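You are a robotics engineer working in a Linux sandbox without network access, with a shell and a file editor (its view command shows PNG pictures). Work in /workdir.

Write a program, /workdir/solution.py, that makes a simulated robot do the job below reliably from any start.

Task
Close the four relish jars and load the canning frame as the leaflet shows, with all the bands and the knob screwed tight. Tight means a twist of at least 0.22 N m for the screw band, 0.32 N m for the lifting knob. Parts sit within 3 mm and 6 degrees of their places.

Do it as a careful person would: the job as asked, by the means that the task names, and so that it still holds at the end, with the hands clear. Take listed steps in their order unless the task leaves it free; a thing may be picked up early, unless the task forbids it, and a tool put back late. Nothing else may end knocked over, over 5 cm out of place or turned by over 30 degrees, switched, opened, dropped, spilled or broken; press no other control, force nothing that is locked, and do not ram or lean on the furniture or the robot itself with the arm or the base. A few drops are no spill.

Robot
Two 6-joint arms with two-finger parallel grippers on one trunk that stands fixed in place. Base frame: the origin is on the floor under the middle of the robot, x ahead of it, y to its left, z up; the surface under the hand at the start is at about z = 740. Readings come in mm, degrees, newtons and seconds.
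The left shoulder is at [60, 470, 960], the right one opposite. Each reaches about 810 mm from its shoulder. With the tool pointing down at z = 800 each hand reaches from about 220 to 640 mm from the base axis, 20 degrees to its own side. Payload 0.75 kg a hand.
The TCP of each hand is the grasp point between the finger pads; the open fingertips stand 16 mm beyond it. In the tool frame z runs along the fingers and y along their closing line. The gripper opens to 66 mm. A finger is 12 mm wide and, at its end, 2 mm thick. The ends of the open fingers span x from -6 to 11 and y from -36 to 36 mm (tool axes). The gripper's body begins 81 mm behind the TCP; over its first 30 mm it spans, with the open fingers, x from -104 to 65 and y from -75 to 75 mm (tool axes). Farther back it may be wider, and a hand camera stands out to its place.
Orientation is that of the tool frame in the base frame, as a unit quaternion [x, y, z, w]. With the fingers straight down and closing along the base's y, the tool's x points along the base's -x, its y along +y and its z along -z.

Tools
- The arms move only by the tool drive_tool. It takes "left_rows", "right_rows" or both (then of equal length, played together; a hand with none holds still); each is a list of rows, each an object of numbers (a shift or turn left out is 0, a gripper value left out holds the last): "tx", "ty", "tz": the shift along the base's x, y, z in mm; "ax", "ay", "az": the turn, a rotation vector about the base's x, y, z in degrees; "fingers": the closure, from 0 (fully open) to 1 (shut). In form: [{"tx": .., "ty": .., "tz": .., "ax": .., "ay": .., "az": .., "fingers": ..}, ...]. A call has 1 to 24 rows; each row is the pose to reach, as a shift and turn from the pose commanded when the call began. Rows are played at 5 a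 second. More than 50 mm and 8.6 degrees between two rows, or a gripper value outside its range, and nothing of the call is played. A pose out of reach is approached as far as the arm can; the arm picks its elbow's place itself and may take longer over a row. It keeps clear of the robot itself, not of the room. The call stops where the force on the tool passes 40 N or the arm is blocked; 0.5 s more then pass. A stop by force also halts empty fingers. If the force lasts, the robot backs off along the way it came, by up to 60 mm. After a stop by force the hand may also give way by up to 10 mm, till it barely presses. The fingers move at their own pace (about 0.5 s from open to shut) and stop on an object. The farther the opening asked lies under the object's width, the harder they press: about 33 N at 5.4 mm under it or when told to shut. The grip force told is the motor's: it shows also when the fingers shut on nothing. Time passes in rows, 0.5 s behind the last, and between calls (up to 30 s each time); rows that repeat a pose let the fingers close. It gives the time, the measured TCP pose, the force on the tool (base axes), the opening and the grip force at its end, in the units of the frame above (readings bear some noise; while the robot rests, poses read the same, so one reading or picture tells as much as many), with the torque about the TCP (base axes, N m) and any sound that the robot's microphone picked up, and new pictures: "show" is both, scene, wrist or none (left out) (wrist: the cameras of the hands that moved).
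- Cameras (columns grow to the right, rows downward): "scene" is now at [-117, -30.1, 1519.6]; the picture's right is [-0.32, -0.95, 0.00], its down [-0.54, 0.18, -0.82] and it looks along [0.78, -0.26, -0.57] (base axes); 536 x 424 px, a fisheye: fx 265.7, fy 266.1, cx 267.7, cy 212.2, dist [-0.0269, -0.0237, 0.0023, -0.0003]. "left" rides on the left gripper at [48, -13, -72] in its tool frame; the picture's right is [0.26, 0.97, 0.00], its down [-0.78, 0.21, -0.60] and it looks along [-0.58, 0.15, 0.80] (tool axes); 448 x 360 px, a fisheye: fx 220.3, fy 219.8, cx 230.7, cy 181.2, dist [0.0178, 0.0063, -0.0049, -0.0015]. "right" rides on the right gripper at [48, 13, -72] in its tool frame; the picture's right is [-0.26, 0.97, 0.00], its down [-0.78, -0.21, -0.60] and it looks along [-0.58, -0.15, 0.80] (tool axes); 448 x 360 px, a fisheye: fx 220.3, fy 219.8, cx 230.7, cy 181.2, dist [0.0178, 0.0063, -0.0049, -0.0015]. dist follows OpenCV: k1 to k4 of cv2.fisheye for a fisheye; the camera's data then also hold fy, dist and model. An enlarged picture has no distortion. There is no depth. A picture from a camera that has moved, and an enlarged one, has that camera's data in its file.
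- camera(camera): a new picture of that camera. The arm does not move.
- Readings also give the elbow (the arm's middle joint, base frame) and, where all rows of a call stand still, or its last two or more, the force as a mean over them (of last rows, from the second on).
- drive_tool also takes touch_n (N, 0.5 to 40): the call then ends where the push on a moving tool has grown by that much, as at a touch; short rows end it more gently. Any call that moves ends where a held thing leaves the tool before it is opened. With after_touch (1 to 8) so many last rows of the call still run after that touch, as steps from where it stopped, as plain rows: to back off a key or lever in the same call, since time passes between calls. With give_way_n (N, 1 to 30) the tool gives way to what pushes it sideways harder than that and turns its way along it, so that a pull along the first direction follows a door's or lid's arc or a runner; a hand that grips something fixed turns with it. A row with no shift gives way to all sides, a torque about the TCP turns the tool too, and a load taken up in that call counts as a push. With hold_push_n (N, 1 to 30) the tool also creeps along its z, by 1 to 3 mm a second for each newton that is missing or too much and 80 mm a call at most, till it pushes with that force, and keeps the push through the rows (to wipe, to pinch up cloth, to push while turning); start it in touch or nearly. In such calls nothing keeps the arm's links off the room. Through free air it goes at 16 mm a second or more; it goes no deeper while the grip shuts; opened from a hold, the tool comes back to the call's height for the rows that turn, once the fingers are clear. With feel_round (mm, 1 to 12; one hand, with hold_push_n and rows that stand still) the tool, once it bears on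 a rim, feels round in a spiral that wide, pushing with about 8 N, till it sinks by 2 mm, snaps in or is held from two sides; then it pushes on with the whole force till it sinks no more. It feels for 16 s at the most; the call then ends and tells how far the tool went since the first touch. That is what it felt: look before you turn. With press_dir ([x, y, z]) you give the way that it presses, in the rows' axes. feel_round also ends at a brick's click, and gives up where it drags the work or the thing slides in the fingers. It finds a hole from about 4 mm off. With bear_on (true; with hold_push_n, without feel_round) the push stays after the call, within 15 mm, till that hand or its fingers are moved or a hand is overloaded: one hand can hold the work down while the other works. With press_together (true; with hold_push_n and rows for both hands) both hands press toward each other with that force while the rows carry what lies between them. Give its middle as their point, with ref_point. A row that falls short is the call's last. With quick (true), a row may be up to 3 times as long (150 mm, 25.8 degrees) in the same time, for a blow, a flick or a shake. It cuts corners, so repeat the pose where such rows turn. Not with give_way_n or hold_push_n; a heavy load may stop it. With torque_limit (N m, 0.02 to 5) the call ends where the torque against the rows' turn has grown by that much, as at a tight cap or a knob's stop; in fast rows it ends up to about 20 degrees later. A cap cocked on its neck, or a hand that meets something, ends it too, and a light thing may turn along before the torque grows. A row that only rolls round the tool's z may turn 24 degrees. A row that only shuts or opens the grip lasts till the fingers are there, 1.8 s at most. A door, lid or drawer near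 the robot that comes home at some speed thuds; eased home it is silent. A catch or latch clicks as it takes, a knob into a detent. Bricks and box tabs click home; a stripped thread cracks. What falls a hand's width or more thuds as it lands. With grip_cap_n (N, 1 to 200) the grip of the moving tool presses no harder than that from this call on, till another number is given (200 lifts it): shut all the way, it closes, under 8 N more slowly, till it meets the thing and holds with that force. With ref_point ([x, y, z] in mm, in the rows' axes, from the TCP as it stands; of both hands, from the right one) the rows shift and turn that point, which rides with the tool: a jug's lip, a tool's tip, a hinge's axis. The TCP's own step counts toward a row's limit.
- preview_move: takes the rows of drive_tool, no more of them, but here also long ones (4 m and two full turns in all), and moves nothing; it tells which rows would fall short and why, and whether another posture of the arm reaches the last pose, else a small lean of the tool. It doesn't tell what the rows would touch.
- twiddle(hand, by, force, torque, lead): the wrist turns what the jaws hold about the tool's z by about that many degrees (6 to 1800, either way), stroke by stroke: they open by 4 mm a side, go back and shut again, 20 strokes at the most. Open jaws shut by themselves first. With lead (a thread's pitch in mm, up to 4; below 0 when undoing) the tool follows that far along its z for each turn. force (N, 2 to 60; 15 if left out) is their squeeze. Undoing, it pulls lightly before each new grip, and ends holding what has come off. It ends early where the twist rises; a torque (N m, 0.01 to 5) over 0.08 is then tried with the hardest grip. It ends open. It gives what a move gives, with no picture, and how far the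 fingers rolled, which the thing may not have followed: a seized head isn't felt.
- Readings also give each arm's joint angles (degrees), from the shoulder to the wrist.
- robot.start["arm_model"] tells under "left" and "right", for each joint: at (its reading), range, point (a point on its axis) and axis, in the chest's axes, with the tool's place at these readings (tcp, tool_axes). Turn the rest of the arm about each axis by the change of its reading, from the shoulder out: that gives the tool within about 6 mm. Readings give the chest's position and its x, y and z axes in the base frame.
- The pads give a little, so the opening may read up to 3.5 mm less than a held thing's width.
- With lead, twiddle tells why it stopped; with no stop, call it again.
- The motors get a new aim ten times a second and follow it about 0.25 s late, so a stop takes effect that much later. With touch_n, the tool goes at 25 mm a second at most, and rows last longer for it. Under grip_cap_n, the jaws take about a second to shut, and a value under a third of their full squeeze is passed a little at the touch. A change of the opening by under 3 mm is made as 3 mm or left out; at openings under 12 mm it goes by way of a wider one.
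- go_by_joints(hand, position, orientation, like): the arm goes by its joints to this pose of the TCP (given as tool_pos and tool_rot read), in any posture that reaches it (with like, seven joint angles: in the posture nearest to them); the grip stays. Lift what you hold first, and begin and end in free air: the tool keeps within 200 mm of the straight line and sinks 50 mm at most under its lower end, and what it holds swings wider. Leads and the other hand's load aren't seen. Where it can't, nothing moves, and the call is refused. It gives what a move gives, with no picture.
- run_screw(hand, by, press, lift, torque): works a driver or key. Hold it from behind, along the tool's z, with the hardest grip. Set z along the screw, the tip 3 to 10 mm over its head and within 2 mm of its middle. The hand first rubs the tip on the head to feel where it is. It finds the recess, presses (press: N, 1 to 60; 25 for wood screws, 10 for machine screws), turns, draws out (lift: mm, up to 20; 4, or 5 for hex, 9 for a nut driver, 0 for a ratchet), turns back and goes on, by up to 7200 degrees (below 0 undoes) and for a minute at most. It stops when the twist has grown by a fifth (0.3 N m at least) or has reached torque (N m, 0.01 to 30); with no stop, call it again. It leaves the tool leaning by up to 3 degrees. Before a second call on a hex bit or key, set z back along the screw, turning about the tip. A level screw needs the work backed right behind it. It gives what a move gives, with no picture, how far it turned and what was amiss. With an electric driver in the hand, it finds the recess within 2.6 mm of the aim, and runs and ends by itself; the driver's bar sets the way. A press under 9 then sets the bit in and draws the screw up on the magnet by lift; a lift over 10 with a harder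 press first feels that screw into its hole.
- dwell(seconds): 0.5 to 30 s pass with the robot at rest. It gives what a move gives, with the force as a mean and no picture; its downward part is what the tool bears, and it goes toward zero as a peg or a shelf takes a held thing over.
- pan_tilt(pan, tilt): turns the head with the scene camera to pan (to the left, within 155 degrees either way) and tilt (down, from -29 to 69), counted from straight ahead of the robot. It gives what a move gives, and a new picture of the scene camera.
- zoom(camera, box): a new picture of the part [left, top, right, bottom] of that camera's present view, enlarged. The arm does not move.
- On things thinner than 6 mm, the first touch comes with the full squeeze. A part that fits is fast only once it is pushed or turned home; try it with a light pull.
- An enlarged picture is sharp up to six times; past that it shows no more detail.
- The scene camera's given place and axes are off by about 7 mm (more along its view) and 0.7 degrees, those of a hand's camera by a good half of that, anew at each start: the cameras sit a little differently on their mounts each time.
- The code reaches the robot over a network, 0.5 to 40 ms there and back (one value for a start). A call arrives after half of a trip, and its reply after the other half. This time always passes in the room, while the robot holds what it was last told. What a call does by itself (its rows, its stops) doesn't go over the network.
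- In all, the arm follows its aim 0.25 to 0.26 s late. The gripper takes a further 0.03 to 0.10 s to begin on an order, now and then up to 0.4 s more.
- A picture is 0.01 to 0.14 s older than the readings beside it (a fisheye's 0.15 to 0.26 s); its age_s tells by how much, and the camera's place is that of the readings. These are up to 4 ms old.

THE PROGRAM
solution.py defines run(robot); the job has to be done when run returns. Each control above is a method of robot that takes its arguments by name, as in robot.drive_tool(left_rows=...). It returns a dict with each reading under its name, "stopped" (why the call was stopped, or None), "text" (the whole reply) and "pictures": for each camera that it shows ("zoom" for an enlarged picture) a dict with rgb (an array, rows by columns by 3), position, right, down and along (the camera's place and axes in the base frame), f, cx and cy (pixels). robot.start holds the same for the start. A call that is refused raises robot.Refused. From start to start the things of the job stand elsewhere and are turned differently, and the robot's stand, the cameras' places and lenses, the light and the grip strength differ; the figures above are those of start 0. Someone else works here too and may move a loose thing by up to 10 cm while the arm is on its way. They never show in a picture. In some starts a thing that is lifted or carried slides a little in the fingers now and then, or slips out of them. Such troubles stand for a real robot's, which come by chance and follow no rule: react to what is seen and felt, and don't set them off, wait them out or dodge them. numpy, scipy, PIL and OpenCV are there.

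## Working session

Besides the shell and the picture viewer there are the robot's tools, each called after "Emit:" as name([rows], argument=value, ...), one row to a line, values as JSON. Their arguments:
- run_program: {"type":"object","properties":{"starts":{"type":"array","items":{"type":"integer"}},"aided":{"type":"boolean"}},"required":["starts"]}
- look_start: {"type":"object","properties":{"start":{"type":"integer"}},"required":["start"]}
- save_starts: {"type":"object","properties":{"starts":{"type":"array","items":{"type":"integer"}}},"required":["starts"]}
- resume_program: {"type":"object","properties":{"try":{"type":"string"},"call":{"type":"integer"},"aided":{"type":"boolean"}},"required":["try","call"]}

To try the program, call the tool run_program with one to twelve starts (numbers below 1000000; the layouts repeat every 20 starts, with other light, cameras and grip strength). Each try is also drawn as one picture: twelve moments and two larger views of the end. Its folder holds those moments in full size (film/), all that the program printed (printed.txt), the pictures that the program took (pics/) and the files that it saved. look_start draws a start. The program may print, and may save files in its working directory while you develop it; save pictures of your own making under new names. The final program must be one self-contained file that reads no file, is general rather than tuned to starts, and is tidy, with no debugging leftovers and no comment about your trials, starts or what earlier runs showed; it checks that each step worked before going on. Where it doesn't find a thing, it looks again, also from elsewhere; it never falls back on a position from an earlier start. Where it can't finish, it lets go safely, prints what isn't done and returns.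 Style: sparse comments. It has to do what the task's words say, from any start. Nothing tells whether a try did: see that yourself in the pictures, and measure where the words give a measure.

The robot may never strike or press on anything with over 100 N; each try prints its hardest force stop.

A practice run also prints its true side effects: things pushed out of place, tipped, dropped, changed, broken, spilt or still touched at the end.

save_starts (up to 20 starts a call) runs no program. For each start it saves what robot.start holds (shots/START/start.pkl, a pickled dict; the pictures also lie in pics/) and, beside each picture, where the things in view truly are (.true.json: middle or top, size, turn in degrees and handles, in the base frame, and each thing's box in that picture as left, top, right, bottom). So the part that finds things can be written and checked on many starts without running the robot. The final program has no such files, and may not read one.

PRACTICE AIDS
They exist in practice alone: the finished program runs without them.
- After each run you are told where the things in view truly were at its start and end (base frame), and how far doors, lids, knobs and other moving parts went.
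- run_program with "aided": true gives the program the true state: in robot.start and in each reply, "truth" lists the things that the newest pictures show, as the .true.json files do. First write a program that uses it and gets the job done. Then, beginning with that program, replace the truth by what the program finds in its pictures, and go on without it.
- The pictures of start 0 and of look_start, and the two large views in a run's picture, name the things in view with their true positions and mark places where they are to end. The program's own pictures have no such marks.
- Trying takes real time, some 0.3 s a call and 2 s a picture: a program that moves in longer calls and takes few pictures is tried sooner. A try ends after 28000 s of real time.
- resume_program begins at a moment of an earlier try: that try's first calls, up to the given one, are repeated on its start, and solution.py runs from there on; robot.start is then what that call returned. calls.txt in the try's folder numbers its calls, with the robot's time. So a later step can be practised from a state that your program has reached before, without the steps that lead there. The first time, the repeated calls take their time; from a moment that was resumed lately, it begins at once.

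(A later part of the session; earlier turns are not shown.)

Emit:
run_program(starts=[2,4,6,9,12,13,16,17,0,1,3,8], aided=true)

```text
start 2: the program ran to its end; ended at 591 s after 467 calls; force stops 0; side effects: jar seal is still touched; picture: runs/064_start2/film.png
truly, at the start (base frame, mm): canning frame base middle [556.0, -20.0, 799.0], turned -95.0 degrees; jar spacer plate middle [578.0, 177.0, 765.0], turned -83.0 degrees; corn relish jar middle [726.0, 340.0, 778.0], turned 140.0 degrees; sealing ring middle [430.0, 224.0, 742.0], turned -100.0 degrees; jar lid middle [406.0, -493.0, 746.0], turned -99.0 degrees; corn relish jar middle [494.0, 443.0, 778.0], turned 149.0 degrees; sealing ring middle [425.0, 87.0, 750.0], turned -90.0 degrees; jar lid middle [526.0, -505.0, 746.0], turned 17.0 degrees; corn relish jar middle [603.0, 322.0, 778.0], turned -8.0 degrees; sealing ring middle [425.0, 9.0, 750.0], turned -90.0 degrees; jar lid middle [439.0, -377.0, 746.0], turned 67.0 degrees; corn relish jar middle [417.0, 334.0, 778.0], turned -170.0 degrees; sealing ring middle [423.0, -65.0, 750.0], turned -84.0 degrees; jar lid middle [490.0, -254.0, 746.0], turned 4.0 degrees; hold-down cross middle [630.0, -230.0, 749.0], turned -90.0 degrees; screw band middle [403.0, -171.0, 749.0], turned -19.0 degrees
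truly, at the end (base frame, mm): canning frame base middle [516.0, 356.0, 799.0], turned -93.0 degrees; jar spacer plate middle [517.0, 356.0, 771.0], turned 177.0 degrees; corn relish jar middle [557.0, 311.0, 784.0], turned 143.0 degrees; sealing ring middle [478.0, 398.0, 820.0], turned -64.0 degrees; jar lid middle [406.0, -493.0, 746.0], turned -99.0 degrees; corn relish jar middle [560.0, 394.0, 784.0], turned 154.0 degrees; sealing ring middle [475.0, 316.0, 820.0], turned -121.0 degrees; jar lid middle [526.0, -505.0, 746.0], turned 17.0 degrees; corn relish jar middle [474.0, 316.0, 784.0], turned 10.0 degrees; sealing ring middle [560.0, 394.0, 820.0], turned -107.0 degrees; jar lid middle [439.0, -377.0, 746.0], turned 67.0 degrees; corn relish jar middle [478.0, 398.0, 784.0], turned -171.0 degrees; sealing ring middle [427.0, -64.0, 780.0], turned -78.0 degrees; jar lid middle [490.0, -254.0, 746.0], turned 4.0 degrees; hold-down cross middle [630.0, -230.0, 749.0], turned -90.0 degrees; screw band middle [403.0, -171.0, 749.0], turned -19.0 degrees
462 trouble there is no free spot for the ring
463 trouble there is no free spot for the ring
464 trouble there is no free spot for the ring
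465 trouble there is no free spot for the ring
466 trouble there is no free spot for the ring
467 trouble there is no free spot for the ring
last ring3 real 1013

start 4: the program ran to its end; ended at 2337 s after 1875 calls; force stops 0; side effects: none; picture: runs/064_start4/film.png
truly, at the start (base frame, mm): canning frame base middle [605.0, 70.0, 799.0], turned -90.0 degrees; jar spacer plate middle [577.0, 262.0, 765.0], turned -95.0 degrees; corn relish jar middle [752.0, 354.0, 778.0], turned 116.0 degrees; sealing ring middle [426.0, 260.0, 750.0], turned -101.0 degrees; jar lid middle [705.0, -297.0, 746.0], turned 180.0 degrees; corn relish jar middle [673.0, 524.0, 778.0], turned -173.0 degrees; sealing ring middle [404.0, 183.0, 748.0], turned -87.0 degrees; jar lid middle [497.0, -140.0, 746.0], turned 95.0 degrees; corn relish jar middle [439.0, 446.0, 778.0], turned 119.0 degrees; sealing ring middle [422.0, 94.0, 750.0], turned -88.0 degrees; jar lid middle [418.0, -388.0, 746.0], turned 93.0 degrees; corn relish jar middle [554.0, 450.0, 778.0], turned -135.0 degrees; sealing ring middle [425.0, 31.0, 750.0], turned -90.0 degrees; jar lid middle [415.0, -217.0, 746.0], turned -95.0 degrees; hold-down cross middle [620.0, -116.0, 749.0], turned -89.0 degrees; screw band middle [616.0, -323.0, 749.0], turned -36.0 degrees
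truly, at the end (base frame, mm): canning frame base middle [516.0, 479.0, 799.0], turned -89.0 degrees; jar spacer plate middle [516.0, 478.0, 771.0], turned -90.0 degrees; corn relish jar middle [558.0, 438.0, 784.0], turned -24.0 degrees; sealing ring middle [558.0, 520.0, 820.0], turned 63.0 degrees; sealing ring middle [476.0, 438.0, 820.0], turned -175.0 degrees; jar lid middle [558.0, 519.0, 822.0], turned -60.0 degrees; corn relish jar middle [475.0, 520.0, 784.0], turned -129.0 degrees; sealing ring middle [476.0, 520.0, 820.0], turned 58.0 degrees; jar lid middle [558.0, 438.0, 822.0], turned 151.0 degrees; corn relish jar middle [475.0, 438.0, 784.0], turned -39.0 degrees; sealing ring middle [559.0, 438.0, 820.0], turned 65.0 degrees; jar lid middle [475.0, 438.0, 822.0], turned 117.0 degrees; hold-down cross middle [517.0, 479.0, 839.0], turned 0.0 degrees; screw band middle [558.0, 438.0, 821.0], turned 82.0 degrees; screw band middle [558.0, 520.0, 821.0], turned 28.0 degrees; screw band middle [475.0, 438.0, 821.0], turned 125.0 degrees
76 trouble stopped in row 6 (left hand): the held thing left the tool; the commanded pose is now the measured one
419 trouble stopped in row 8 (left hand): the held thing left the tool; the commanded pose is now the measured one
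448 trouble the ring is not where it was
842 trouble the lid does not sit as it should
1604 trouble stopped in row 22 (right hand): the held thing left the tool; the commanded pose is now the measured one
last knob1 real 3604

start 6: the program ran to its end; ended at 2379 s after 1908 calls; force stops 0; side effects: none; picture: runs/064_start6/film.png
truly, at the start (base frame, mm): canning frame base middle [555.0, 20.0, 799.0], turned -90.0 degrees; jar spacer plate middle [544.0, 227.0, 765.0], turned 175.0 degrees; corn relish jar middle [636.0, 394.0, 778.0], turned -29.0 degrees; sealing ring middle [390.0, 213.0, 750.0], turned -89.0 degrees; jar lid middle [388.0, -134.0, 746.0], turned -91.0 degrees; corn relish jar middle [477.0, 398.0, 778.0], turned 1.0 degrees; sealing ring middle [375.0, 125.0, 750.0], turned -82.0 degrees; jar lid middle [362.0, -239.0, 746.0], turned -165.0 degrees; corn relish jar middle [411.0, 490.0, 778.0], turned 105.0 degrees; sealing ring middle [373.0, 51.0, 750.0], turned -86.0 degrees; jar lid middle [510.0, -285.0, 746.0], turned -144.0 degrees; corn relish jar middle [393.0, 302.0, 778.0], turned 44.0 degrees; sealing ring middle [370.0, -25.0, 750.0], turned -91.0 degrees; jar lid middle [401.0, -463.0, 746.0], turned -76.0 degrees; hold-down cross middle [575.0, -162.0, 749.0], turned -92.0 degrees; screw band middle [455.0, -115.0, 749.0], turned 90.0 degrees
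truly, at the end (base frame, mm): canning frame base middle [511.0, 350.0, 799.0], turned -97.0 degrees; jar spacer plate middle [511.0, 349.0, 771.0], turned 173.0 degrees; corn relish jar middle [546.0, 304.0, 784.0], turned 107.0 degrees; sealing ring middle [465.0, 314.0, 820.0], turned 124.0 degrees; jar lid middle [466.0, 314.0, 822.0], turned 119.0 degrees; corn relish jar middle [475.0, 396.0, 784.0], turned 156.0 degrees; sealing ring middle [546.0, 304.0, 820.0], turned 11.0 degrees; jar lid middle [546.0, 304.0, 822.0], turned -8.0 degrees; corn relish jar middle [557.0, 386.0, 784.0], turned 172.0 degrees; jar lid middle [557.0, 385.0, 822.0], turned -18.0 degrees; corn relish jar middle [465.0, 314.0, 784.0], turned -114.0 degrees; sealing ring middle [474.0, 396.0, 820.0], turned 89.0 degrees; jar lid middle [475.0, 395.0, 822.0], turned 153.0 degrees; hold-down cross middle [511.0, 349.0, 839.0], turned -8.0 degrees; screw band middle [465.0, 314.0, 821.0], turned 176.0 degrees; screw band middle [546.0, 304.0, 821.0], turned 145.0 degrees
210 trouble the plate does not go in
1662 trouble the fingers missed the cross
last knob1 real 3617

start 9: the program ran to its end; ended at 922 s after 711 calls; force stops 0; side effects: jar lid is still touched; picture: runs/064_start9/film.png
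truly, at the start (base frame, mm): canning frame base middle [584.0, -16.0, 799.0], turned -95.0 degrees; jar spacer plate middle [607.0, 175.0, 765.0], turned -89.0 degrees; corn relish jar middle [701.0, 411.0, 778.0], turned -49.0 degrees; sealing ring middle [442.0, 209.0, 746.0], turned -91.0 degrees; jar lid middle [430.0, -381.0, 746.0], turned -112.0 degrees; corn relish jar middle [460.0, 327.0, 778.0], turned -12.0 degrees; sealing ring middle [447.0, 82.0, 748.0], turned -92.0 degrees; jar lid middle [413.0, -300.0, 746.0], turned 52.0 degrees; corn relish jar middle [471.0, 440.0, 778.0], turned -162.0 degrees; sealing ring middle [424.0, 15.0, 750.0], turned -85.0 degrees; jar lid middle [718.0, -506.0, 746.0], turned 117.0 degrees; corn relish jar middle [585.0, 425.0, 778.0], turned -91.0 degrees; sealing ring middle [425.0, -52.0, 750.0], turned -93.0 degrees; jar lid middle [598.0, -494.0, 746.0], turned 34.0 degrees; hold-down cross middle [631.0, -220.0, 749.0], turned -91.0 degrees; screw band middle [414.0, -168.0, 749.0], turned 52.0 degrees
truly, at the end (base frame, mm): canning frame base middle [509.0, 354.0, 799.0], turned -101.0 degrees; jar spacer plate middle [509.0, 354.0, 771.0], turned 168.0 degrees; corn relish jar middle [543.0, 305.0, 784.0], turned -68.0 degrees; sealing ring middle [479.0, 402.0, 820.0], turned -34.0 degrees; jar lid middle [560.0, 387.0, 822.0], turned -118.0 degrees; corn relish jar middle [478.0, 402.0, 784.0], turned -10.0 degrees; sealing ring middle [560.0, 386.0, 820.0], turned -87.0 degrees; jar lid middle [479.0, 402.0, 822.0], turned 52.0 degrees; corn relish jar middle [462.0, 323.0, 784.0], turned -161.0 degrees; sealing ring middle [462.0, 322.0, 820.0], turned -109.0 degrees; jar lid middle [718.0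, -506.0, 746.0], turned 117.0 degrees; corn relish jar middle [559.0, 387.0, 784.0], turned 166.0 degrees; sealing ring middle [543.0, 306.0, 820.0], turned -99.0 degrees; jar lid middle [495.0, -4.0, 746.0], turned 79.0 degrees; hold-down cross middle [631.0, -220.0, 749.0], turned -91.0 degrees; screw band middle [414.0, -168.0, 749.0], turned 52.0 degrees
287 trouble stopped in row 6 (left hand): the held thing left the tool; the commanded pose is now the measured one
707 trouble something lies on the free spot
708 trouble there is no free spot for the lid
709 trouble there is no free spot for the lid
710 trouble there is no free spot for the lid
711 trouble there is no free spot for the lid
last lid2 real 1403

start 12: the program ran to its end; ended at 2179 s after 1762 calls; force stops 0; side effects: none; picture: runs/064_start12/film.png
truly, at the start (base frame, mm): canning frame base middle [492.0, -42.0, 799.0], turned -93.0 degrees; jar spacer plate middle [502.0, 187.0, 765.0], turned -88.0 degrees; corn relish jar middle [562.0, 329.0, 778.0], turned 175.0 degrees; sealing ring middle [361.0, 185.0, 746.0], turned -116.0 degrees; jar lid middle [333.0, -177.0, 746.0], turned 1.0 degrees; corn relish jar middle [454.0, 447.0, 778.0], turned -49.0 degrees; sealing ring middle [320.0, 98.0, 750.0], turned -87.0 degrees; jar lid middle [287.0, -306.0, 746.0], turned -123.0 degrees; corn relish jar middle [312.0, 342.0, 778.0], turned -8.0 degrees; sealing ring middle [325.0, 9.0, 750.0], turned -90.0 degrees; jar lid middle [379.0, -378.0, 746.0], turned -6.0 degrees; corn relish jar middle [453.0, 338.0, 778.0], turned 142.0 degrees; sealing ring middle [332.0, -96.0, 747.0], turned -86.0 degrees; jar lid middle [329.0, -459.0, 746.0], turned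 -23.0 degrees; hold-down cross middle [530.0, -230.0, 749.0], turned -90.0 degrees; screw band middle [413.0, -201.0, 749.0], turned 75.0 degrees
truly, at the end (base frame, mm): canning frame base middle [486.0, 325.0, 799.0], turned -98.0 degrees; jar spacer plate middle [486.0, 326.0, 771.0], turned -98.0 degrees; corn relish jar middle [520.0, 279.0, 784.0], turned -49.0 degrees; sealing ring middle [452.0, 372.0, 820.0], turned 19.0 degrees; corn relish jar middle [533.0, 360.0, 784.0], turned 21.0 degrees; sealing ring middle [440.0, 290.0, 820.0], turned 126.0 degrees; corn relish jar middle [440.0, 291.0, 784.0], turned 174.0 degrees; jar lid middle [521.0, 279.0, 822.0], turned -170.0 degrees; corn relish jar middle [452.0, 372.0, 784.0], turned -96.0 degrees; jar lid middle [534.0, 360.0, 822.0], turned 122.0 degrees; hold-down cross middle [486.0, 326.0, 839.0], turned -9.0 degrees; screw band middle [452.0, 372.0, 821.0], turned 146.0 degrees; screw band middle [440.0, 291.0, 821.0], turned -55.0 degrees; screw band middle [520.0, 279.0, 821.0], turned -54.0 degrees; screw band middle [533.0, 360.0, 821.0], turned 5.0 degrees; lifting knob middle [486.0, 325.0, 861.0], turned -69.0 degrees
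1539 trouble the fingers missed the cross
last knob1 real 3371

start 13: the program ran to its end; ended at 2233 s after 1821 calls; force stops 0; side effects: none; picture: runs/064_start13/film.png
truly, at the start (base frame, mm): canning frame base middle [563.0, -12.0, 799.0], turned -92.0 degrees; jar spacer plate middle [557.0, 235.0, 765.0], turned -79.0 degrees; corn relish jar middle [588.0, 433.0, 778.0], turned -67.0 degrees; sealing ring middle [416.0, 204.0, 742.0], turned -91.0 degrees; jar lid middle [326.0, -100.0, 746.0], turned -68.0 degrees; corn relish jar middle [679.0, 490.0, 778.0], turned -105.0 degrees; sealing ring middle [375.0, 137.0, 750.0], turned -90.0 degrees; jar lid middle [382.0, -179.0, 746.0], turned -73.0 degrees; corn relish jar middle [367.0, 491.0, 778.0], turned 114.0 degrees; sealing ring middle [375.0, 55.0, 750.0], turned -93.0 degrees; jar lid middle [424.0, -95.0, 746.0], turned -23.0 degrees; corn relish jar middle [363.0, 295.0, 778.0], turned 179.0 degrees; sealing ring middle [352.0, -27.0, 748.0], turned -97.0 degrees; jar lid middle [421.0, -451.0, 746.0], turned -51.0 degrees; hold-down cross middle [580.0, -180.0, 749.0], turned -90.0 degrees; screw band middle [590.0, -350.0, 749.0], turned -80.0 degrees
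truly, at the end (base frame, mm): canning frame base middle [507.0, 347.0, 799.0], turned -95.0 degrees; jar spacer plate middle [507.0, 347.0, 771.0], turned -95.0 degrees; corn relish jar middle [553.0, 384.0, 784.0], turned 88.0 degrees; sealing ring middle [463.0, 310.0, 820.0], turned 63.0 degrees; corn relish jar middle [543.0, 302.0, 784.0], turned -46.0 degrees; sealing ring middle [552.0, 384.0, 820.0], turned 22.0 degrees; jar lid middle [543.0, 302.0, 822.0], turned 118.0 degrees; corn relish jar middle [470.0, 393.0, 784.0], turned -116.0 degrees; sealing ring middle [543.0, 302.0, 820.0], turned 93.0 degrees; jar lid middle [463.0, 309.0, 822.0], turned 17.0 degrees; corn relish jar middle [463.0, 310.0, 784.0], turned 18.0 degrees; jar lid middle [469.0, 393.0, 822.0], turned 166.0 degrees; hold-down cross middle [508.0, 347.0, 839.0], turned 84.0 degrees; screw band middle [543.0, 302.0, 821.0], turned 19.0 degrees; screw band middle [463.0, 310.0, 821.0], turned -99.0 degrees; screw band middle [553.0, 384.0, 821.0], turned -159.0 degrees
174 trouble the jar does not lie in the fingers as it should
435 trouble the ring is not where it was
818 trouble the lid does not sit as it should
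last knob1 real 3375

start 16: the program ran to its end; ended at 2196 s after 1724 calls; force stops 0; side effects: none; picture: runs/064_start16/film.png
truly, at the start (base frame, mm): canning frame base middle [516.0, -1.0, 799.0], turned 89.0 degrees; jar spacer plate middle [562.0, 185.0, 765.0], turned -90.0 degrees; corn relish jar middle [591.0, 322.0, 778.0], turned -99.0 degrees; sealing ring middle [385.0, 212.0, 746.0], turned -98.0 degrees; jar lid middle [445.0, -133.0, 746.0], turned 161.0 degrees; corn relish jar middle [660.0, 447.0, 778.0], turned -143.0 degrees; sealing ring middle [375.0, 87.0, 750.0], turned -90.0 degrees; jar lid middle [474.0, -507.0, 746.0], turned -73.0 degrees; corn relish jar middle [503.0, 421.0, 778.0], turned 153.0 degrees; sealing ring middle [354.0, 17.0, 748.0], turned -93.0 degrees; jar lid middle [358.0, -341.0, 746.0], turned -102.0 degrees; corn relish jar middle [414.0, 326.0, 778.0], turned -133.0 degrees; sealing ring middle [373.0, -66.0, 750.0], turned -95.0 degrees; jar lid middle [345.0, -261.0, 746.0], turned -175.0 degrees; hold-down cross middle [580.0, -230.0, 749.0], turned -90.0 degrees; screw band middle [353.0, -155.0, 749.0], turned 112.0 degrees
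truly, at the end (base frame, mm): canning frame base middle [508.0, 324.0, 799.0], turned 72.0 degrees; jar spacer plate middle [508.0, 323.0, 771.0], turned -108.0 degrees; corn relish jar middle [561.0, 349.0, 784.0], turned 34.0 degrees; sealing ring middle [561.0, 350.0, 820.0], turned 64.0 degrees; jar lid middle [561.0, 349.0, 822.0], turned -38.0 degrees; corn relish jar middle [534.0, 271.0, 784.0], turned 61.0 degrees; sealing ring middle [481.0, 377.0, 820.0], turned 18.0 degrees; jar lid middle [534.0, 271.0, 822.0], turned 111.0 degrees; corn relish jar middle [456.0, 296.0, 784.0], turned -61.0 degrees; jar lid middle [456.0, 296.0, 822.0], turned 77.0 degrees; corn relish jar middle [481.0, 376.0, 784.0], turned -24.0 degrees; sealing ring middle [534.0, 271.0, 820.0], turned 6.0 degrees; jar lid middle [481.0, 376.0, 822.0], turned -54.0 degrees; hold-down cross middle [508.0, 324.0, 839.0], turned 72.0 degrees; screw band middle [561.0, 349.0, 821.0], turned -170.0 degrees; screw band middle [534.0, 271.0, 821.0], turned -66.0 degrees
273 trouble the base is not where it was
708 trouble stopped in row 9 (right hand): the held thing left the tool; the commanded pose is now the measured one
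1474 trouble stopped in row 14 (right hand): the held thing left the tool; the commanded pose is now the measured one
last knob1 real 3383

start 17: the program ran to its end; ended at 367 s after 210 calls; force stops 0; side effects: none; picture: runs/064_start17/film.png
truly, at the start (base frame, mm): canning frame base middle [611.0, -22.0, 799.0], turned -88.0 degrees; jar spacer plate middle [581.0, 173.0, 765.0], turned -6.0 degrees; corn relish jar middle [490.0, 315.0, 778.0], turned -94.0 degrees; sealing ring middle [407.0, 167.0, 749.0], turned -91.0 degrees; jar lid middle [497.0, -221.0, 746.0], turned -85.0 degrees; corn relish jar middle [735.0, 312.0, 778.0], turned 172.0 degrees; sealing ring middle [445.0, 86.0, 748.0], turned -84.0 degrees; jar lid middle [405.0, -146.0, 746.0], turned -128.0 degrees; corn relish jar middle [575.0, 330.0, 778.0], turned -178.0 degrees; sealing ring middle [442.0, 19.0, 749.0], turned -91.0 degrees; jar lid middle [402.0, -317.0, 746.0], turned -62.0 degrees; corn relish jar middle [388.0, 306.0, 778.0], turned 71.0 degrees; sealing ring middle [445.0, -65.0, 748.0], turned -84.0 degrees; jar lid middle [404.0, -490.0, 746.0], turned 94.0 degrees; hold-down cross middle [630.0, -230.0, 749.0], turned -90.0 degrees; screw band middle [713.0, -397.0, 749.0], turned 31.0 degrees
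truly, at the end (base frame, mm): canning frame base middle [563.0, 193.0, 799.0], turned -83.0 degrees; jar spacer plate middle [563.0, 193.0, 783.0], turned -76.0 degrees; corn relish jar middle [490.0, 315.0, 778.0], turned -94.0 degrees; sealing ring middle [407.0, 167.0, 749.0], turned -91.0 degrees; jar lid middle [497.0, -221.0, 746.0], turned -85.0 degrees; corn relish jar middle [735.0, 312.0, 778.0], turned 172.0 degrees; sealing ring middle [445.0, 86.0, 748.0], turned -84.0 degrees; jar lid middle [405.0, -146.0, 746.0], turned -128.0 degrees; corn relish jar middle [575.0, 330.0, 778.0], turned -178.0 degrees; sealing ring middle [442.0, 19.0, 749.0], turned -91.0 degrees; jar lid middle [402.0, -317.0, 746.0], turned -62.0 degrees; corn relish jar middle [388.0, 306.0, 778.0], turned 71.0 degrees; sealing ring middle [445.0, -65.0, 748.0], turned -84.0 degrees; jar lid middle [404.0, -490.0, 746.0], turned 94.0 degrees; hold-down cross middle [630.0, -230.0, 749.0], turned -90.0 degrees; screw band middle [713.0, -397.0, 749.0], turned 31.0 degrees
95 trouble the plate does not lie in the fingers as it should
98 trouble something lies on the free spot
101 trouble something lies on the free spot
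103 trouble stopped in row 16 (left hand): the held thing left the tool; the commanded pose is now the measured one
203 trouble the plate does not sit as it should
210 trouble the plate is out of reach
last begun real 808

start 0: the program ran to its end; ended at 760 s after 585 calls; force stops 0; side effects: jar lid is still touched; picture: runs/064_start0/film.png
truly, at the start (base frame, mm): canning frame base middle [576.0, -3.0, 799.0], turned -94.0 degrees; jar spacer plate middle [566.0, 228.0, 765.0], turned 8.0 degrees; corn relish jar middle [646.0, 394.0, 778.0], turned 3.0 degrees; sealing ring middle [405.0, 196.0, 746.0], turned -91.0 degrees; jar lid middle [409.0, -175.0, 746.0], turned -101.0 degrees; corn relish jar middle [524.0, 381.0, 778.0], turned -29.0 degrees; sealing ring middle [401.0, 89.0, 747.0], turned -90.0 degrees; jar lid middle [419.0, -286.0, 746.0], turned -86.0 degrees; corn relish jar middle [420.0, 412.0, 778.0], turned -178.0 degrees; sealing ring middle [429.0, -4.0, 750.0], turned -94.0 degrees; jar lid middle [654.0, -450.0, 746.0], turned 117.0 degrees; corn relish jar middle [729.0, 354.0, 778.0], turned 92.0 degrees; sealing ring middle [407.0, -88.0, 746.0], turned -92.0 degrees; jar lid middle [399.0, -519.0, 746.0], turned -151.0 degrees; hold-down cross middle [618.0, -231.0, 749.0], turned -93.0 degrees; screw band middle [499.0, -150.0, 749.0], turned 108.0 degrees
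truly, at the end (base frame, mm): canning frame base middle [491.0, 324.0, 799.0], turned -100.0 degrees; jar spacer plate middle [491.0, 324.0, 771.0], turned -10.0 degrees; corn relish jar middle [538.0, 358.0, 784.0], turned 5.0 degrees; sealing ring middle [444.0, 289.0, 820.0], turned -61.0 degrees; jar lid middle [408.0, -174.0, 774.0], turned -101.0 degrees; corn relish jar middle [459.0, 372.0, 784.0], turned -39.0 degrees; sealing ring middle [538.0, 358.0, 820.0], turned -115.0 degrees; jar lid middle [419.0, -286.0, 746.0], turned -86.0 degrees; corn relish jar middle [444.0, 289.0, 784.0], turned -163.0 degrees; sealing ring middle [525.0, 277.0, 820.0], turned 159.0 degrees; corn relish jar middle [525.0, 277.0, 784.0], turned 9.0 degrees; sealing ring middle [459.0, 373.0, 820.0], turned -125.0 degrees; jar lid middle [399.0, -519.0, 746.0], turned -151.0 degrees; hold-down cross middle [618.0, -231.0, 749.0], turned -93.0 degrees; screw band middle [499.0, -150.0, 749.0], turned 108.0 degrees; screw band middle [492.0, -279.0, 749.0], turned 80.0 degrees
431 trouble the fingers missed the ring
450 trouble the fingers missed the ring
468 trouble the fingers missed the ring
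583 trouble there is no free spot for the lid
584 trouble there is no free spot for the lid
585 trouble there is no free spot for the lid
last ring4 real 1177

start 1: the program ran to its end; ended at 2269 s after 1792 calls; force stops 1, the hardest at 42 N; side effects: none; picture: runs/064_start1/film.png
truly, at the start (base frame, mm): canning frame base middle [569.0, -65.0, 799.0], turned 173.0 degrees; jar spacer plate middle [606.0, 143.0, 765.0], turned -91.0 degrees; corn relish jar middle [685.0, 301.0, 778.0], turned 83.0 degrees; sealing ring middle [453.0, 145.0, 746.0], turned -110.0 degrees; jar lid middle [406.0, -210.0, 746.0], turned 161.0 degrees; corn relish jar middle [556.0, 288.0, 778.0], turned 78.0 degrees; sealing ring middle [404.0, 22.0, 748.0], turned -88.0 degrees; jar lid middle [602.0, -497.0, 746.0], turned 77.0 degrees; corn relish jar middle [557.0, 378.0, 778.0], turned 162.0 degrees; sealing ring middle [419.0, -42.0, 750.0], turned -90.0 degrees; jar lid middle [404.0, -369.0, 746.0], turned -84.0 degrees; corn relish jar middle [461.0, 252.0, 778.0], turned 85.0 degrees; sealing ring middle [426.0, -136.0, 747.0], turned -87.0 degrees; jar lid middle [474.0, -460.0, 746.0], turned -26.0 degrees; hold-down cross middle [628.0, -252.0, 749.0], turned -96.0 degrees; screw band middle [508.0, -225.0, 749.0], turned 78.0 degrees
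truly, at the end (base frame, mm): canning frame base middle [502.0, 324.0, 799.0], turned 168.0 degrees; jar spacer plate middle [502.0, 323.0, 771.0], turned -101.0 degrees; corn relish jar middle [534.0, 274.0, 784.0], turned -128.0 degrees; sealing ring middle [471.0, 371.0, 820.0], turned 32.0 degrees; jar lid middle [471.0, 371.0, 822.0], turned 36.0 degrees; corn relish jar middle [455.0, 290.0, 784.0], turned -116.0 degrees; sealing ring middle [551.0, 356.0, 820.0], turned -1.0 degrees; jar lid middle [455.0, 290.0, 822.0], turned -57.0 degrees; corn relish jar middle [551.0, 356.0, 784.0], turned -141.0 degrees; sealing ring middle [535.0, 274.0, 820.0], turned 94.0 degrees; jar lid middle [550.0, 356.0, 822.0], turned -135.0 degrees; corn relish jar middle [471.0, 372.0, 784.0], turned -125.0 degrees; sealing ring middle [455.0, 290.0, 820.0], turned 146.0 degrees; jar lid middle [534.0, 274.0, 822.0], turned -106.0 degrees; hold-down cross middle [502.0, 324.0, 839.0], turned -12.0 degrees; screw band middle [471.0, 372.0, 821.0], turned -169.0 degrees
last knob1 real 3481

start 3: the program ran to its end; ended at 362 s after 234 calls; force stops 0; side effects: rack plate is still touched; rack plate does not stay where it was left; picture: runs/064_start3/film.png
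truly, at the start (base frame, mm): canning frame base middle [614.0, 28.0, 799.0], turned -91.0 degrees; jar spacer plate middle [606.0, 242.0, 765.0], turned -96.0 degrees; corn relish jar middle [742.0, 272.0, 778.0], turned 84.0 degrees; sealing ring middle [422.0, 270.0, 742.0], turned -91.0 degrees; jar lid middle [412.0, -107.0, 746.0], turned -50.0 degrees; corn relish jar middle [523.0, 503.0, 778.0], turned 55.0 degrees; sealing ring middle [430.0, 163.0, 750.0], turned -91.0 degrees; jar lid middle [410.0, -211.0, 746.0], turned -44.0 degrees; corn relish jar middle [631.0, 430.0, 778.0], turned 70.0 degrees; sealing ring middle [463.0, 65.0, 742.0], turned -94.0 degrees; jar lid middle [425.0, -310.0, 746.0], turned 160.0 degrees; corn relish jar middle [428.0, 436.0, 778.0], turned -165.0 degrees; sealing ring middle [425.0, -22.0, 750.0], turned -86.0 degrees; jar lid middle [629.0, -325.0, 746.0], turned 93.0 degrees; hold-down cross middle [621.0, -144.0, 749.0], turned -89.0 degrees; screw band middle [497.0, -114.0, 749.0], turned 76.0 degrees
truly, at the end (base frame, mm): canning frame base middle [545.0, 299.0, 799.0], turned -91.0 degrees; jar spacer plate middle [599.0, 335.0, 862.0], turned -85.0 degrees; corn relish jar middle [742.0, 272.0, 778.0], turned 84.0 degrees; sealing ring middle [422.0, 270.0, 742.0], turned -91.0 degrees; jar lid middle [412.0, -107.0, 746.0], turned -50.0 degrees; corn relish jar middle [523.0, 503.0, 778.0], turned 55.0 degrees; sealing ring middle [430.0, 163.0, 750.0], turned -91.0 degrees; jar lid middle [410.0, -211.0, 746.0], turned -44.0 degrees; corn relish jar middle [631.0, 430.0, 778.0], turned 70.0 degrees; sealing ring middle [463.0, 65.0, 742.0], turned -94.0 degrees; jar lid middle [425.0, -310.0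, 746.0], turned 160.0 degrees; corn relish jar middle [428.0, 436.0, 778.0], turned -165.0 degrees; sealing ring middle [425.0, -22.0, 750.0], turned -86.0 degrees; jar lid middle [629.0, -325.0, 746.0], turned 93.0 degrees; hold-down cross middle [621.0, -144.0, 749.0], turned -89.0 degrees; screw band middle [497.0, -114.0, 749.0], turned 76.0 degrees
179 trouble the base is not where it was
190 trouble the base is not where it was
201 trouble the base is not where it was
212 trouble the base is not where it was
223 trouble the base is not where it was
234 trouble the base is not where it was
last begun real 693

start 8: the program ran to its end; ended at 826 s after 636 calls; force stops 2, the hardest at 57 N; side effects: jar lid is still touched; picture: runs/064_start8/film.png
truly, at the start (base frame, mm): canning frame base middle [591.0, -68.0, 799.0], turned -86.0 degrees; jar spacer plate middle [576.0, 154.0, 765.0], turned -79.0 degrees; corn relish jar middle [487.0, 307.0, 778.0], turned 37.0 degrees; sealing ring middle [424.0, 157.0, 747.0], turned -89.0 degrees; jar lid middle [430.0, -292.0, 746.0], turned -80.0 degrees; corn relish jar middle [636.0, 338.0, 778.0], turned -53.0 degrees; sealing ring middle [427.0, 46.0, 750.0], turned -94.0 degrees; jar lid middle [485.0, -410.0, 746.0], turned 166.0 degrees; corn relish jar middle [733.0, 304.0, 778.0], turned 26.0 degrees; sealing ring middle [425.0, -41.0, 750.0], turned -90.0 degrees; jar lid middle [393.0, -395.0, 746.0], turned 54.0 degrees; corn relish jar middle [400.0, 301.0, 778.0], turned -172.0 degrees; sealing ring middle [405.0, -137.0, 746.0], turned -91.0 degrees; jar lid middle [619.0, -577.0, 746.0], turned -69.0 degrees; hold-down cross middle [624.0, -258.0, 749.0],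 turned -83.0 degrees; screw band middle [503.0, -221.0, 749.0], turned 94.0 degrees
truly, at the end (base frame, mm): canning frame base middle [509.0, 320.0, 799.0], turned -87.0 degrees; jar spacer plate middle [509.0, 320.0, 771.0], turned -177.0 degrees; corn relish jar middle [468.0, 360.0, 784.0], turned 40.0 degrees; sealing ring middle [469.0, 277.0, 820.0], turned -64.0 degrees; jar lid middle [431.0, -290.0, 776.0], turned -80.0 degrees; corn relish jar middle [548.0, 362.0, 784.0], turned -126.0 degrees; sealing ring middle [548.0, 362.0, 820.0], turned -39.0 degrees; jar lid middle [485.0, -410.0, 746.0], turned 166.0 degrees; corn relish jar middle [552.0, 280.0, 784.0], turned 82.0 degrees; sealing ring middle [552.0, 280.0, 820.0], turned -81.0 degrees; jar lid middle [393.0, -395.0, 746.0], turned 54.0 degrees; corn relish jar middle [469.0, 277.0, 784.0], turned -128.0 degrees; sealing ring middle [468.0, 360.0, 820.0], turned -85.0 degrees; jar lid middle [619.0, -577.0, 746.0], turned -69.0 degrees; hold-down cross middle [624.0, -258.0, 749.0], turned -83.0 degrees; screw band middle [503.0, -221.0, 749.0], turned 94.0 degrees
385 trouble stopped in row 2 (left hand): the force on the tool passed its limit at 40 N (the readings are from after the stop); the commanded pose is now the measured one
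405 trouble stopped in row 5 (left hand): the force on the tool passed its limit at 57 N (the readings are from after the stop); the commanded pose is now the measured one
633 trouble there is no free spot for the lid
634 trouble there is no free spot for the lid
635 trouble there is no free spot for the lid
636 trouble there is no free spot for the lid
last ring4 real 1280
```

```bash
cd /workdir; cat lg.sh; X='JUDGE|^\[[0-9]+\] (jar|ring|lid|band|cross|knob|rails|base|plate) \[|CHECK|table|dragged|stock'; ./lg.sh 064_start2 440 464 "$X"; echo; ./lg.sh 064_start9 680 709 "$X"; echo; ./lg.sh 064_start0 420 584 "$X" | cut -c1-220
```

```text
#!/bin/bash
# lg.sh RUN [from] [to] [exclude]
for d in $( [ -d /workdir/runs/$1 ] && echo /workdir/runs/$1 || echo /workdir/runs/$1* ); do echo "== $d"; awk -F'[][]' -v a=${2:-48} -v b=${3:-99999} '($2>=a && $2<=b) || $0 !~ /^\[/' $d/log.txt | grep -Ev "${4:-^zzz}" | sed -E 's/Grasp\(facing=(np.int64\()?(-?[0-9]+)\)?, lean=([0-9.]+), roll=([0-9.-]+), side=([0-9.-]+)\)/G(\2,\3,\4,\5)/; s/  +/ /g; s/\[ /[/g; s/measure/m/; s/ tilt 0\/0//g' | cut -c1-190; done
== /workdir/runs/064_start2
[443] pinch [0.3 -0. -0.3] 46.5
[447] m ring 0.88 [0.2 0.2 -0.7 0. ] err [1. 6.5 1.5] tilt 1/0
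[447] sits ring [0.2 0.1 0.2] [1.2 0.4]
[447] fetch ring [422.9 -61.7 747.4] left False G(0,25,0,-1)
[449] m ring 0.99 [0.3 0.3 -1.2 -0. ] err [1.4 7. -1.8]
[451] m ring 1.00 [0.1 -0.1 0.4 0. ] err [1.5 7. -1.4] tilt 1/0
[459] at grasp ring G(0,25,0,-1) [-0.4 1.2 -2.8] [-1.6 3.6 0.6]
[462] grip ring 1.00 [4. 1.6 0.3 -0. ] err [1.8 7.6 -1.6] tilt 1/1 [3.6 -20. 15.4]
[462] TROUBLE there is no free spot for the ring ['place_ring', 'fetch', 'set_down']
[463] TROUBLE there is no free spot for the ring ['set_down']
[464] TROUBLE there is no free spot for the ring ['set_down']

== /workdir/runs/064_start9
[685] touch [0.4 -0.6 -0.7] [-2.2 -0.6 14.5]
[686] fetch lid [600.8 -501.5 740. ] right False G(0,20,0,0)
[691] m lid 0.99 [0. 0.5 -0.4 0.1] err [1.7 -4.7 -0.4]
[693] m lid 0.99 [0.3 0.4 0.1 0. ] err [2.1 -4.3 0.1]
[699] at grasp lid G(0,20,0,0) [0.6 0.1 0.4] [-0.5 0. 0.7]
[702] grip lid 0.98 [0.4 -0.1 0.7 0. ] err [2.1 -4. 0.1] tilt 1/0 [6.6 -0. 22. ]
[707] set down lid [2.4 2.9 8.2] [-0.5 0.3 9.7]
[707] TROUBLE something lies on the free spot ['place_lid', 'fetch', 'set_down']
[708] TROUBLE there is no free spot for the lid ['set_down']
[709] TROUBLE there is no free spot for the lid ['set_down']

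== /workdir/runs/064_start0
[420] m ring 1.00 [-0.5 0.1 1.6 0. ] err [3.7 4.7 0.4] tilt 1/0
[422] m ring 0.99 [-0.2 0. 0.2 -0. ] err [3.5 4.8 0.7] tilt 1/0
[429] at grasp ring G(-60,15,0,1) [-0.8 1.6 -2.2] [-3.4 5.8 0.5]
[431] TROUBLE the fingers missed the ring ['place_ring', 'fetch', 'take', 'close_on']
[438] fetch ring [438.5 1.1 747.8] left True G(75,0,0,-1)
[441] m ring 0.99 [0.3 0.4 1.2 0. ] err [2.7 4.7 1. ]
[443] m ring 0.99 [0.1 0.3 -0.3 0. ] err [2.9 4.9 0.7]
[448] at grasp ring G(75,0,0,-1) [-0. 0.4 -2.6] [-4.4 5.4 0.4]
[450] TROUBLE the fingers missed the ring ['place_ring', 'fetch', 'take', 'close_on']
[457] fetch ring [439. 1.1 747.3] left True G(75,0,0,-1)
[460] m ring 0.99 [-0.1 -0.6 1.2 0. ] err [2.7 4.8 0.5]
[462] m ring 0.99 [0. -0.2 0.3 0. ] err [2.8 4.6 0.8]
[466] at grasp ring G(75,0,0,-1) [-0.9 2. -2. ] [-4.5 4.3 0.8]
[468] TROUBLE the fingers missed the ring ['place_ring', 'fetch', 'take', 'close_on']
[475] fetch ring [439. 1.1 747.3] left True G(75,0,0,-1)
[478] m ring 0.98 [0.1 -0.1 1.7 0. ] err [3. 4.2 1. ]
[480] m ring 0.99 [-0.3 0.9 -0.4 -0. ] err [2.7 5.1 0.6]
[486] at grasp ring G(75,0,0,-1) [0. 0.3 -0.7] [-0.3 0.8 0.3]
[489] grip ring 1.00 [-0.3 1.1 0.5 -0. ] err [3. 5.5 0.8] tilt 1/1 [2.4 -21. 15.1]
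[491] m jar 0.72 [0.1 0.6 -0.7 0. ] err [3.5 5.8 -1.2] | held 0.98 [0.2 0.6 0.4] err [3.5 5.7 0.4] tilt 10/10
[493] m jar 0.65 [0.3 -0.4 0.2 -1.5] err [3.9 5.5 -0.3] | held 0.99 [-0.1 0.1 -0.1] err [3.9 4.9 0.2] tilt 9/10
[505] ring down [0.2 -0. 0.3] [-0.6 0.7 2.3]
[510] m ring 0.71 [-0.1 0.4 1.2 2.5] err [3.8 4.9 1.2] tilt 1/0
[510] sits ring [-0.2 -0.3 0.3] [1.2 0.1]
[510] fetch ring [412.1 -85.7 743. ] left False G(-90,25,180,-1)
[512] m ring 0.98 [0.2 0. 2. 0. ] err [3.1 4.3 1. ] tilt 8/11
[514] m ring 0.94 [-1.1 1.1 -2.7 0. ] err [2. 5.4 -1.7] tilt 8/11
[522] at grasp ring G(-90,25,180,-1) [-0.3 -0.5 -1.7] [-1.6 2.2 1. ]
[525] grip ring 1.00 [0.3 -2.4 4. -0. ] err [3.4 4.8 0.8] tilt 6/11 [0.4 -21.8 12.9]
[530] set down ring [2. -1.5 2.8] [-3.9 2.6 4.8]
[534] fetch ring [490.5 125.4 740. ] left True G(-30,0,0,-1)
[536] m ring 0.99 [0.4 0.1 0.1 0. ] err [3.9 4.5 0.1] tilt 1/0
[538] m ring 1.00 [0.5 -0.7 -0.6 0. ] err [4.4 3.8 -0.6] tilt 1/0
[545] at grasp ring G(-30,0,0,-1) [-0.9 0.5 0.2] [-4.8 3.1 1.4]
[548] grip ring 0.99 [-0.4 1.3 1.4 -0. ] err [3.5 4.9 0.9] tilt 1/0 [2.9 -20.7 15.4]
[550] m jar 0.73 [-0.2 0.4 0.1 -0. ] err [3.1 5.4 -0.4] | held 0.97 [0.1 0.1 0.3] err [3.8 5.5 0.8] tilt 10/10
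[552] m jar 0.62 [0.5 -0.2 0.6 -2.7] err [3.6 5.2 0.1] | held 0.99 [0.1 -0. -0.3] err [3.4 5.6 0.9] tilt 10/10
[561] ring down [-0.1 -0.2 -0.1] [-0.3 -0.8 1.8]
[566] m ring 0.79 [0.4 -0.2 0.9 1.4] err [4. 5.1 0.9]
[566] sits ring [0.3 0.3 0.1] [0.2 -0.2]
[566] fetch lid [413.1 -173.4 740. ] right False G(75,20,0,0)
[571] m lid 0.99 [0.5 -0.3 0.3 -0.2] err [4.6 2.5 0.3]
[573] m lid 0.99 [0. -0.2 0.7 -0. ] err [4.6 2.3 0.7]
[580] at grasp lid G(75,20,0,0) [-2.1 -0.9 -2. ] [-2.3 -0.6 1. ]
[583] grip lid 1.00 [-0.1 0.3 1. -0. ] err [4.5 2.4 0.6] tilt 1/0 [3.8 0.1 20.2]
[583] TROUBLE there is no free spot for the lid ['place_lid', 'fetch', 'set_down']
[584] TROUBLE there is no free spot for the lid ['set_down']
```

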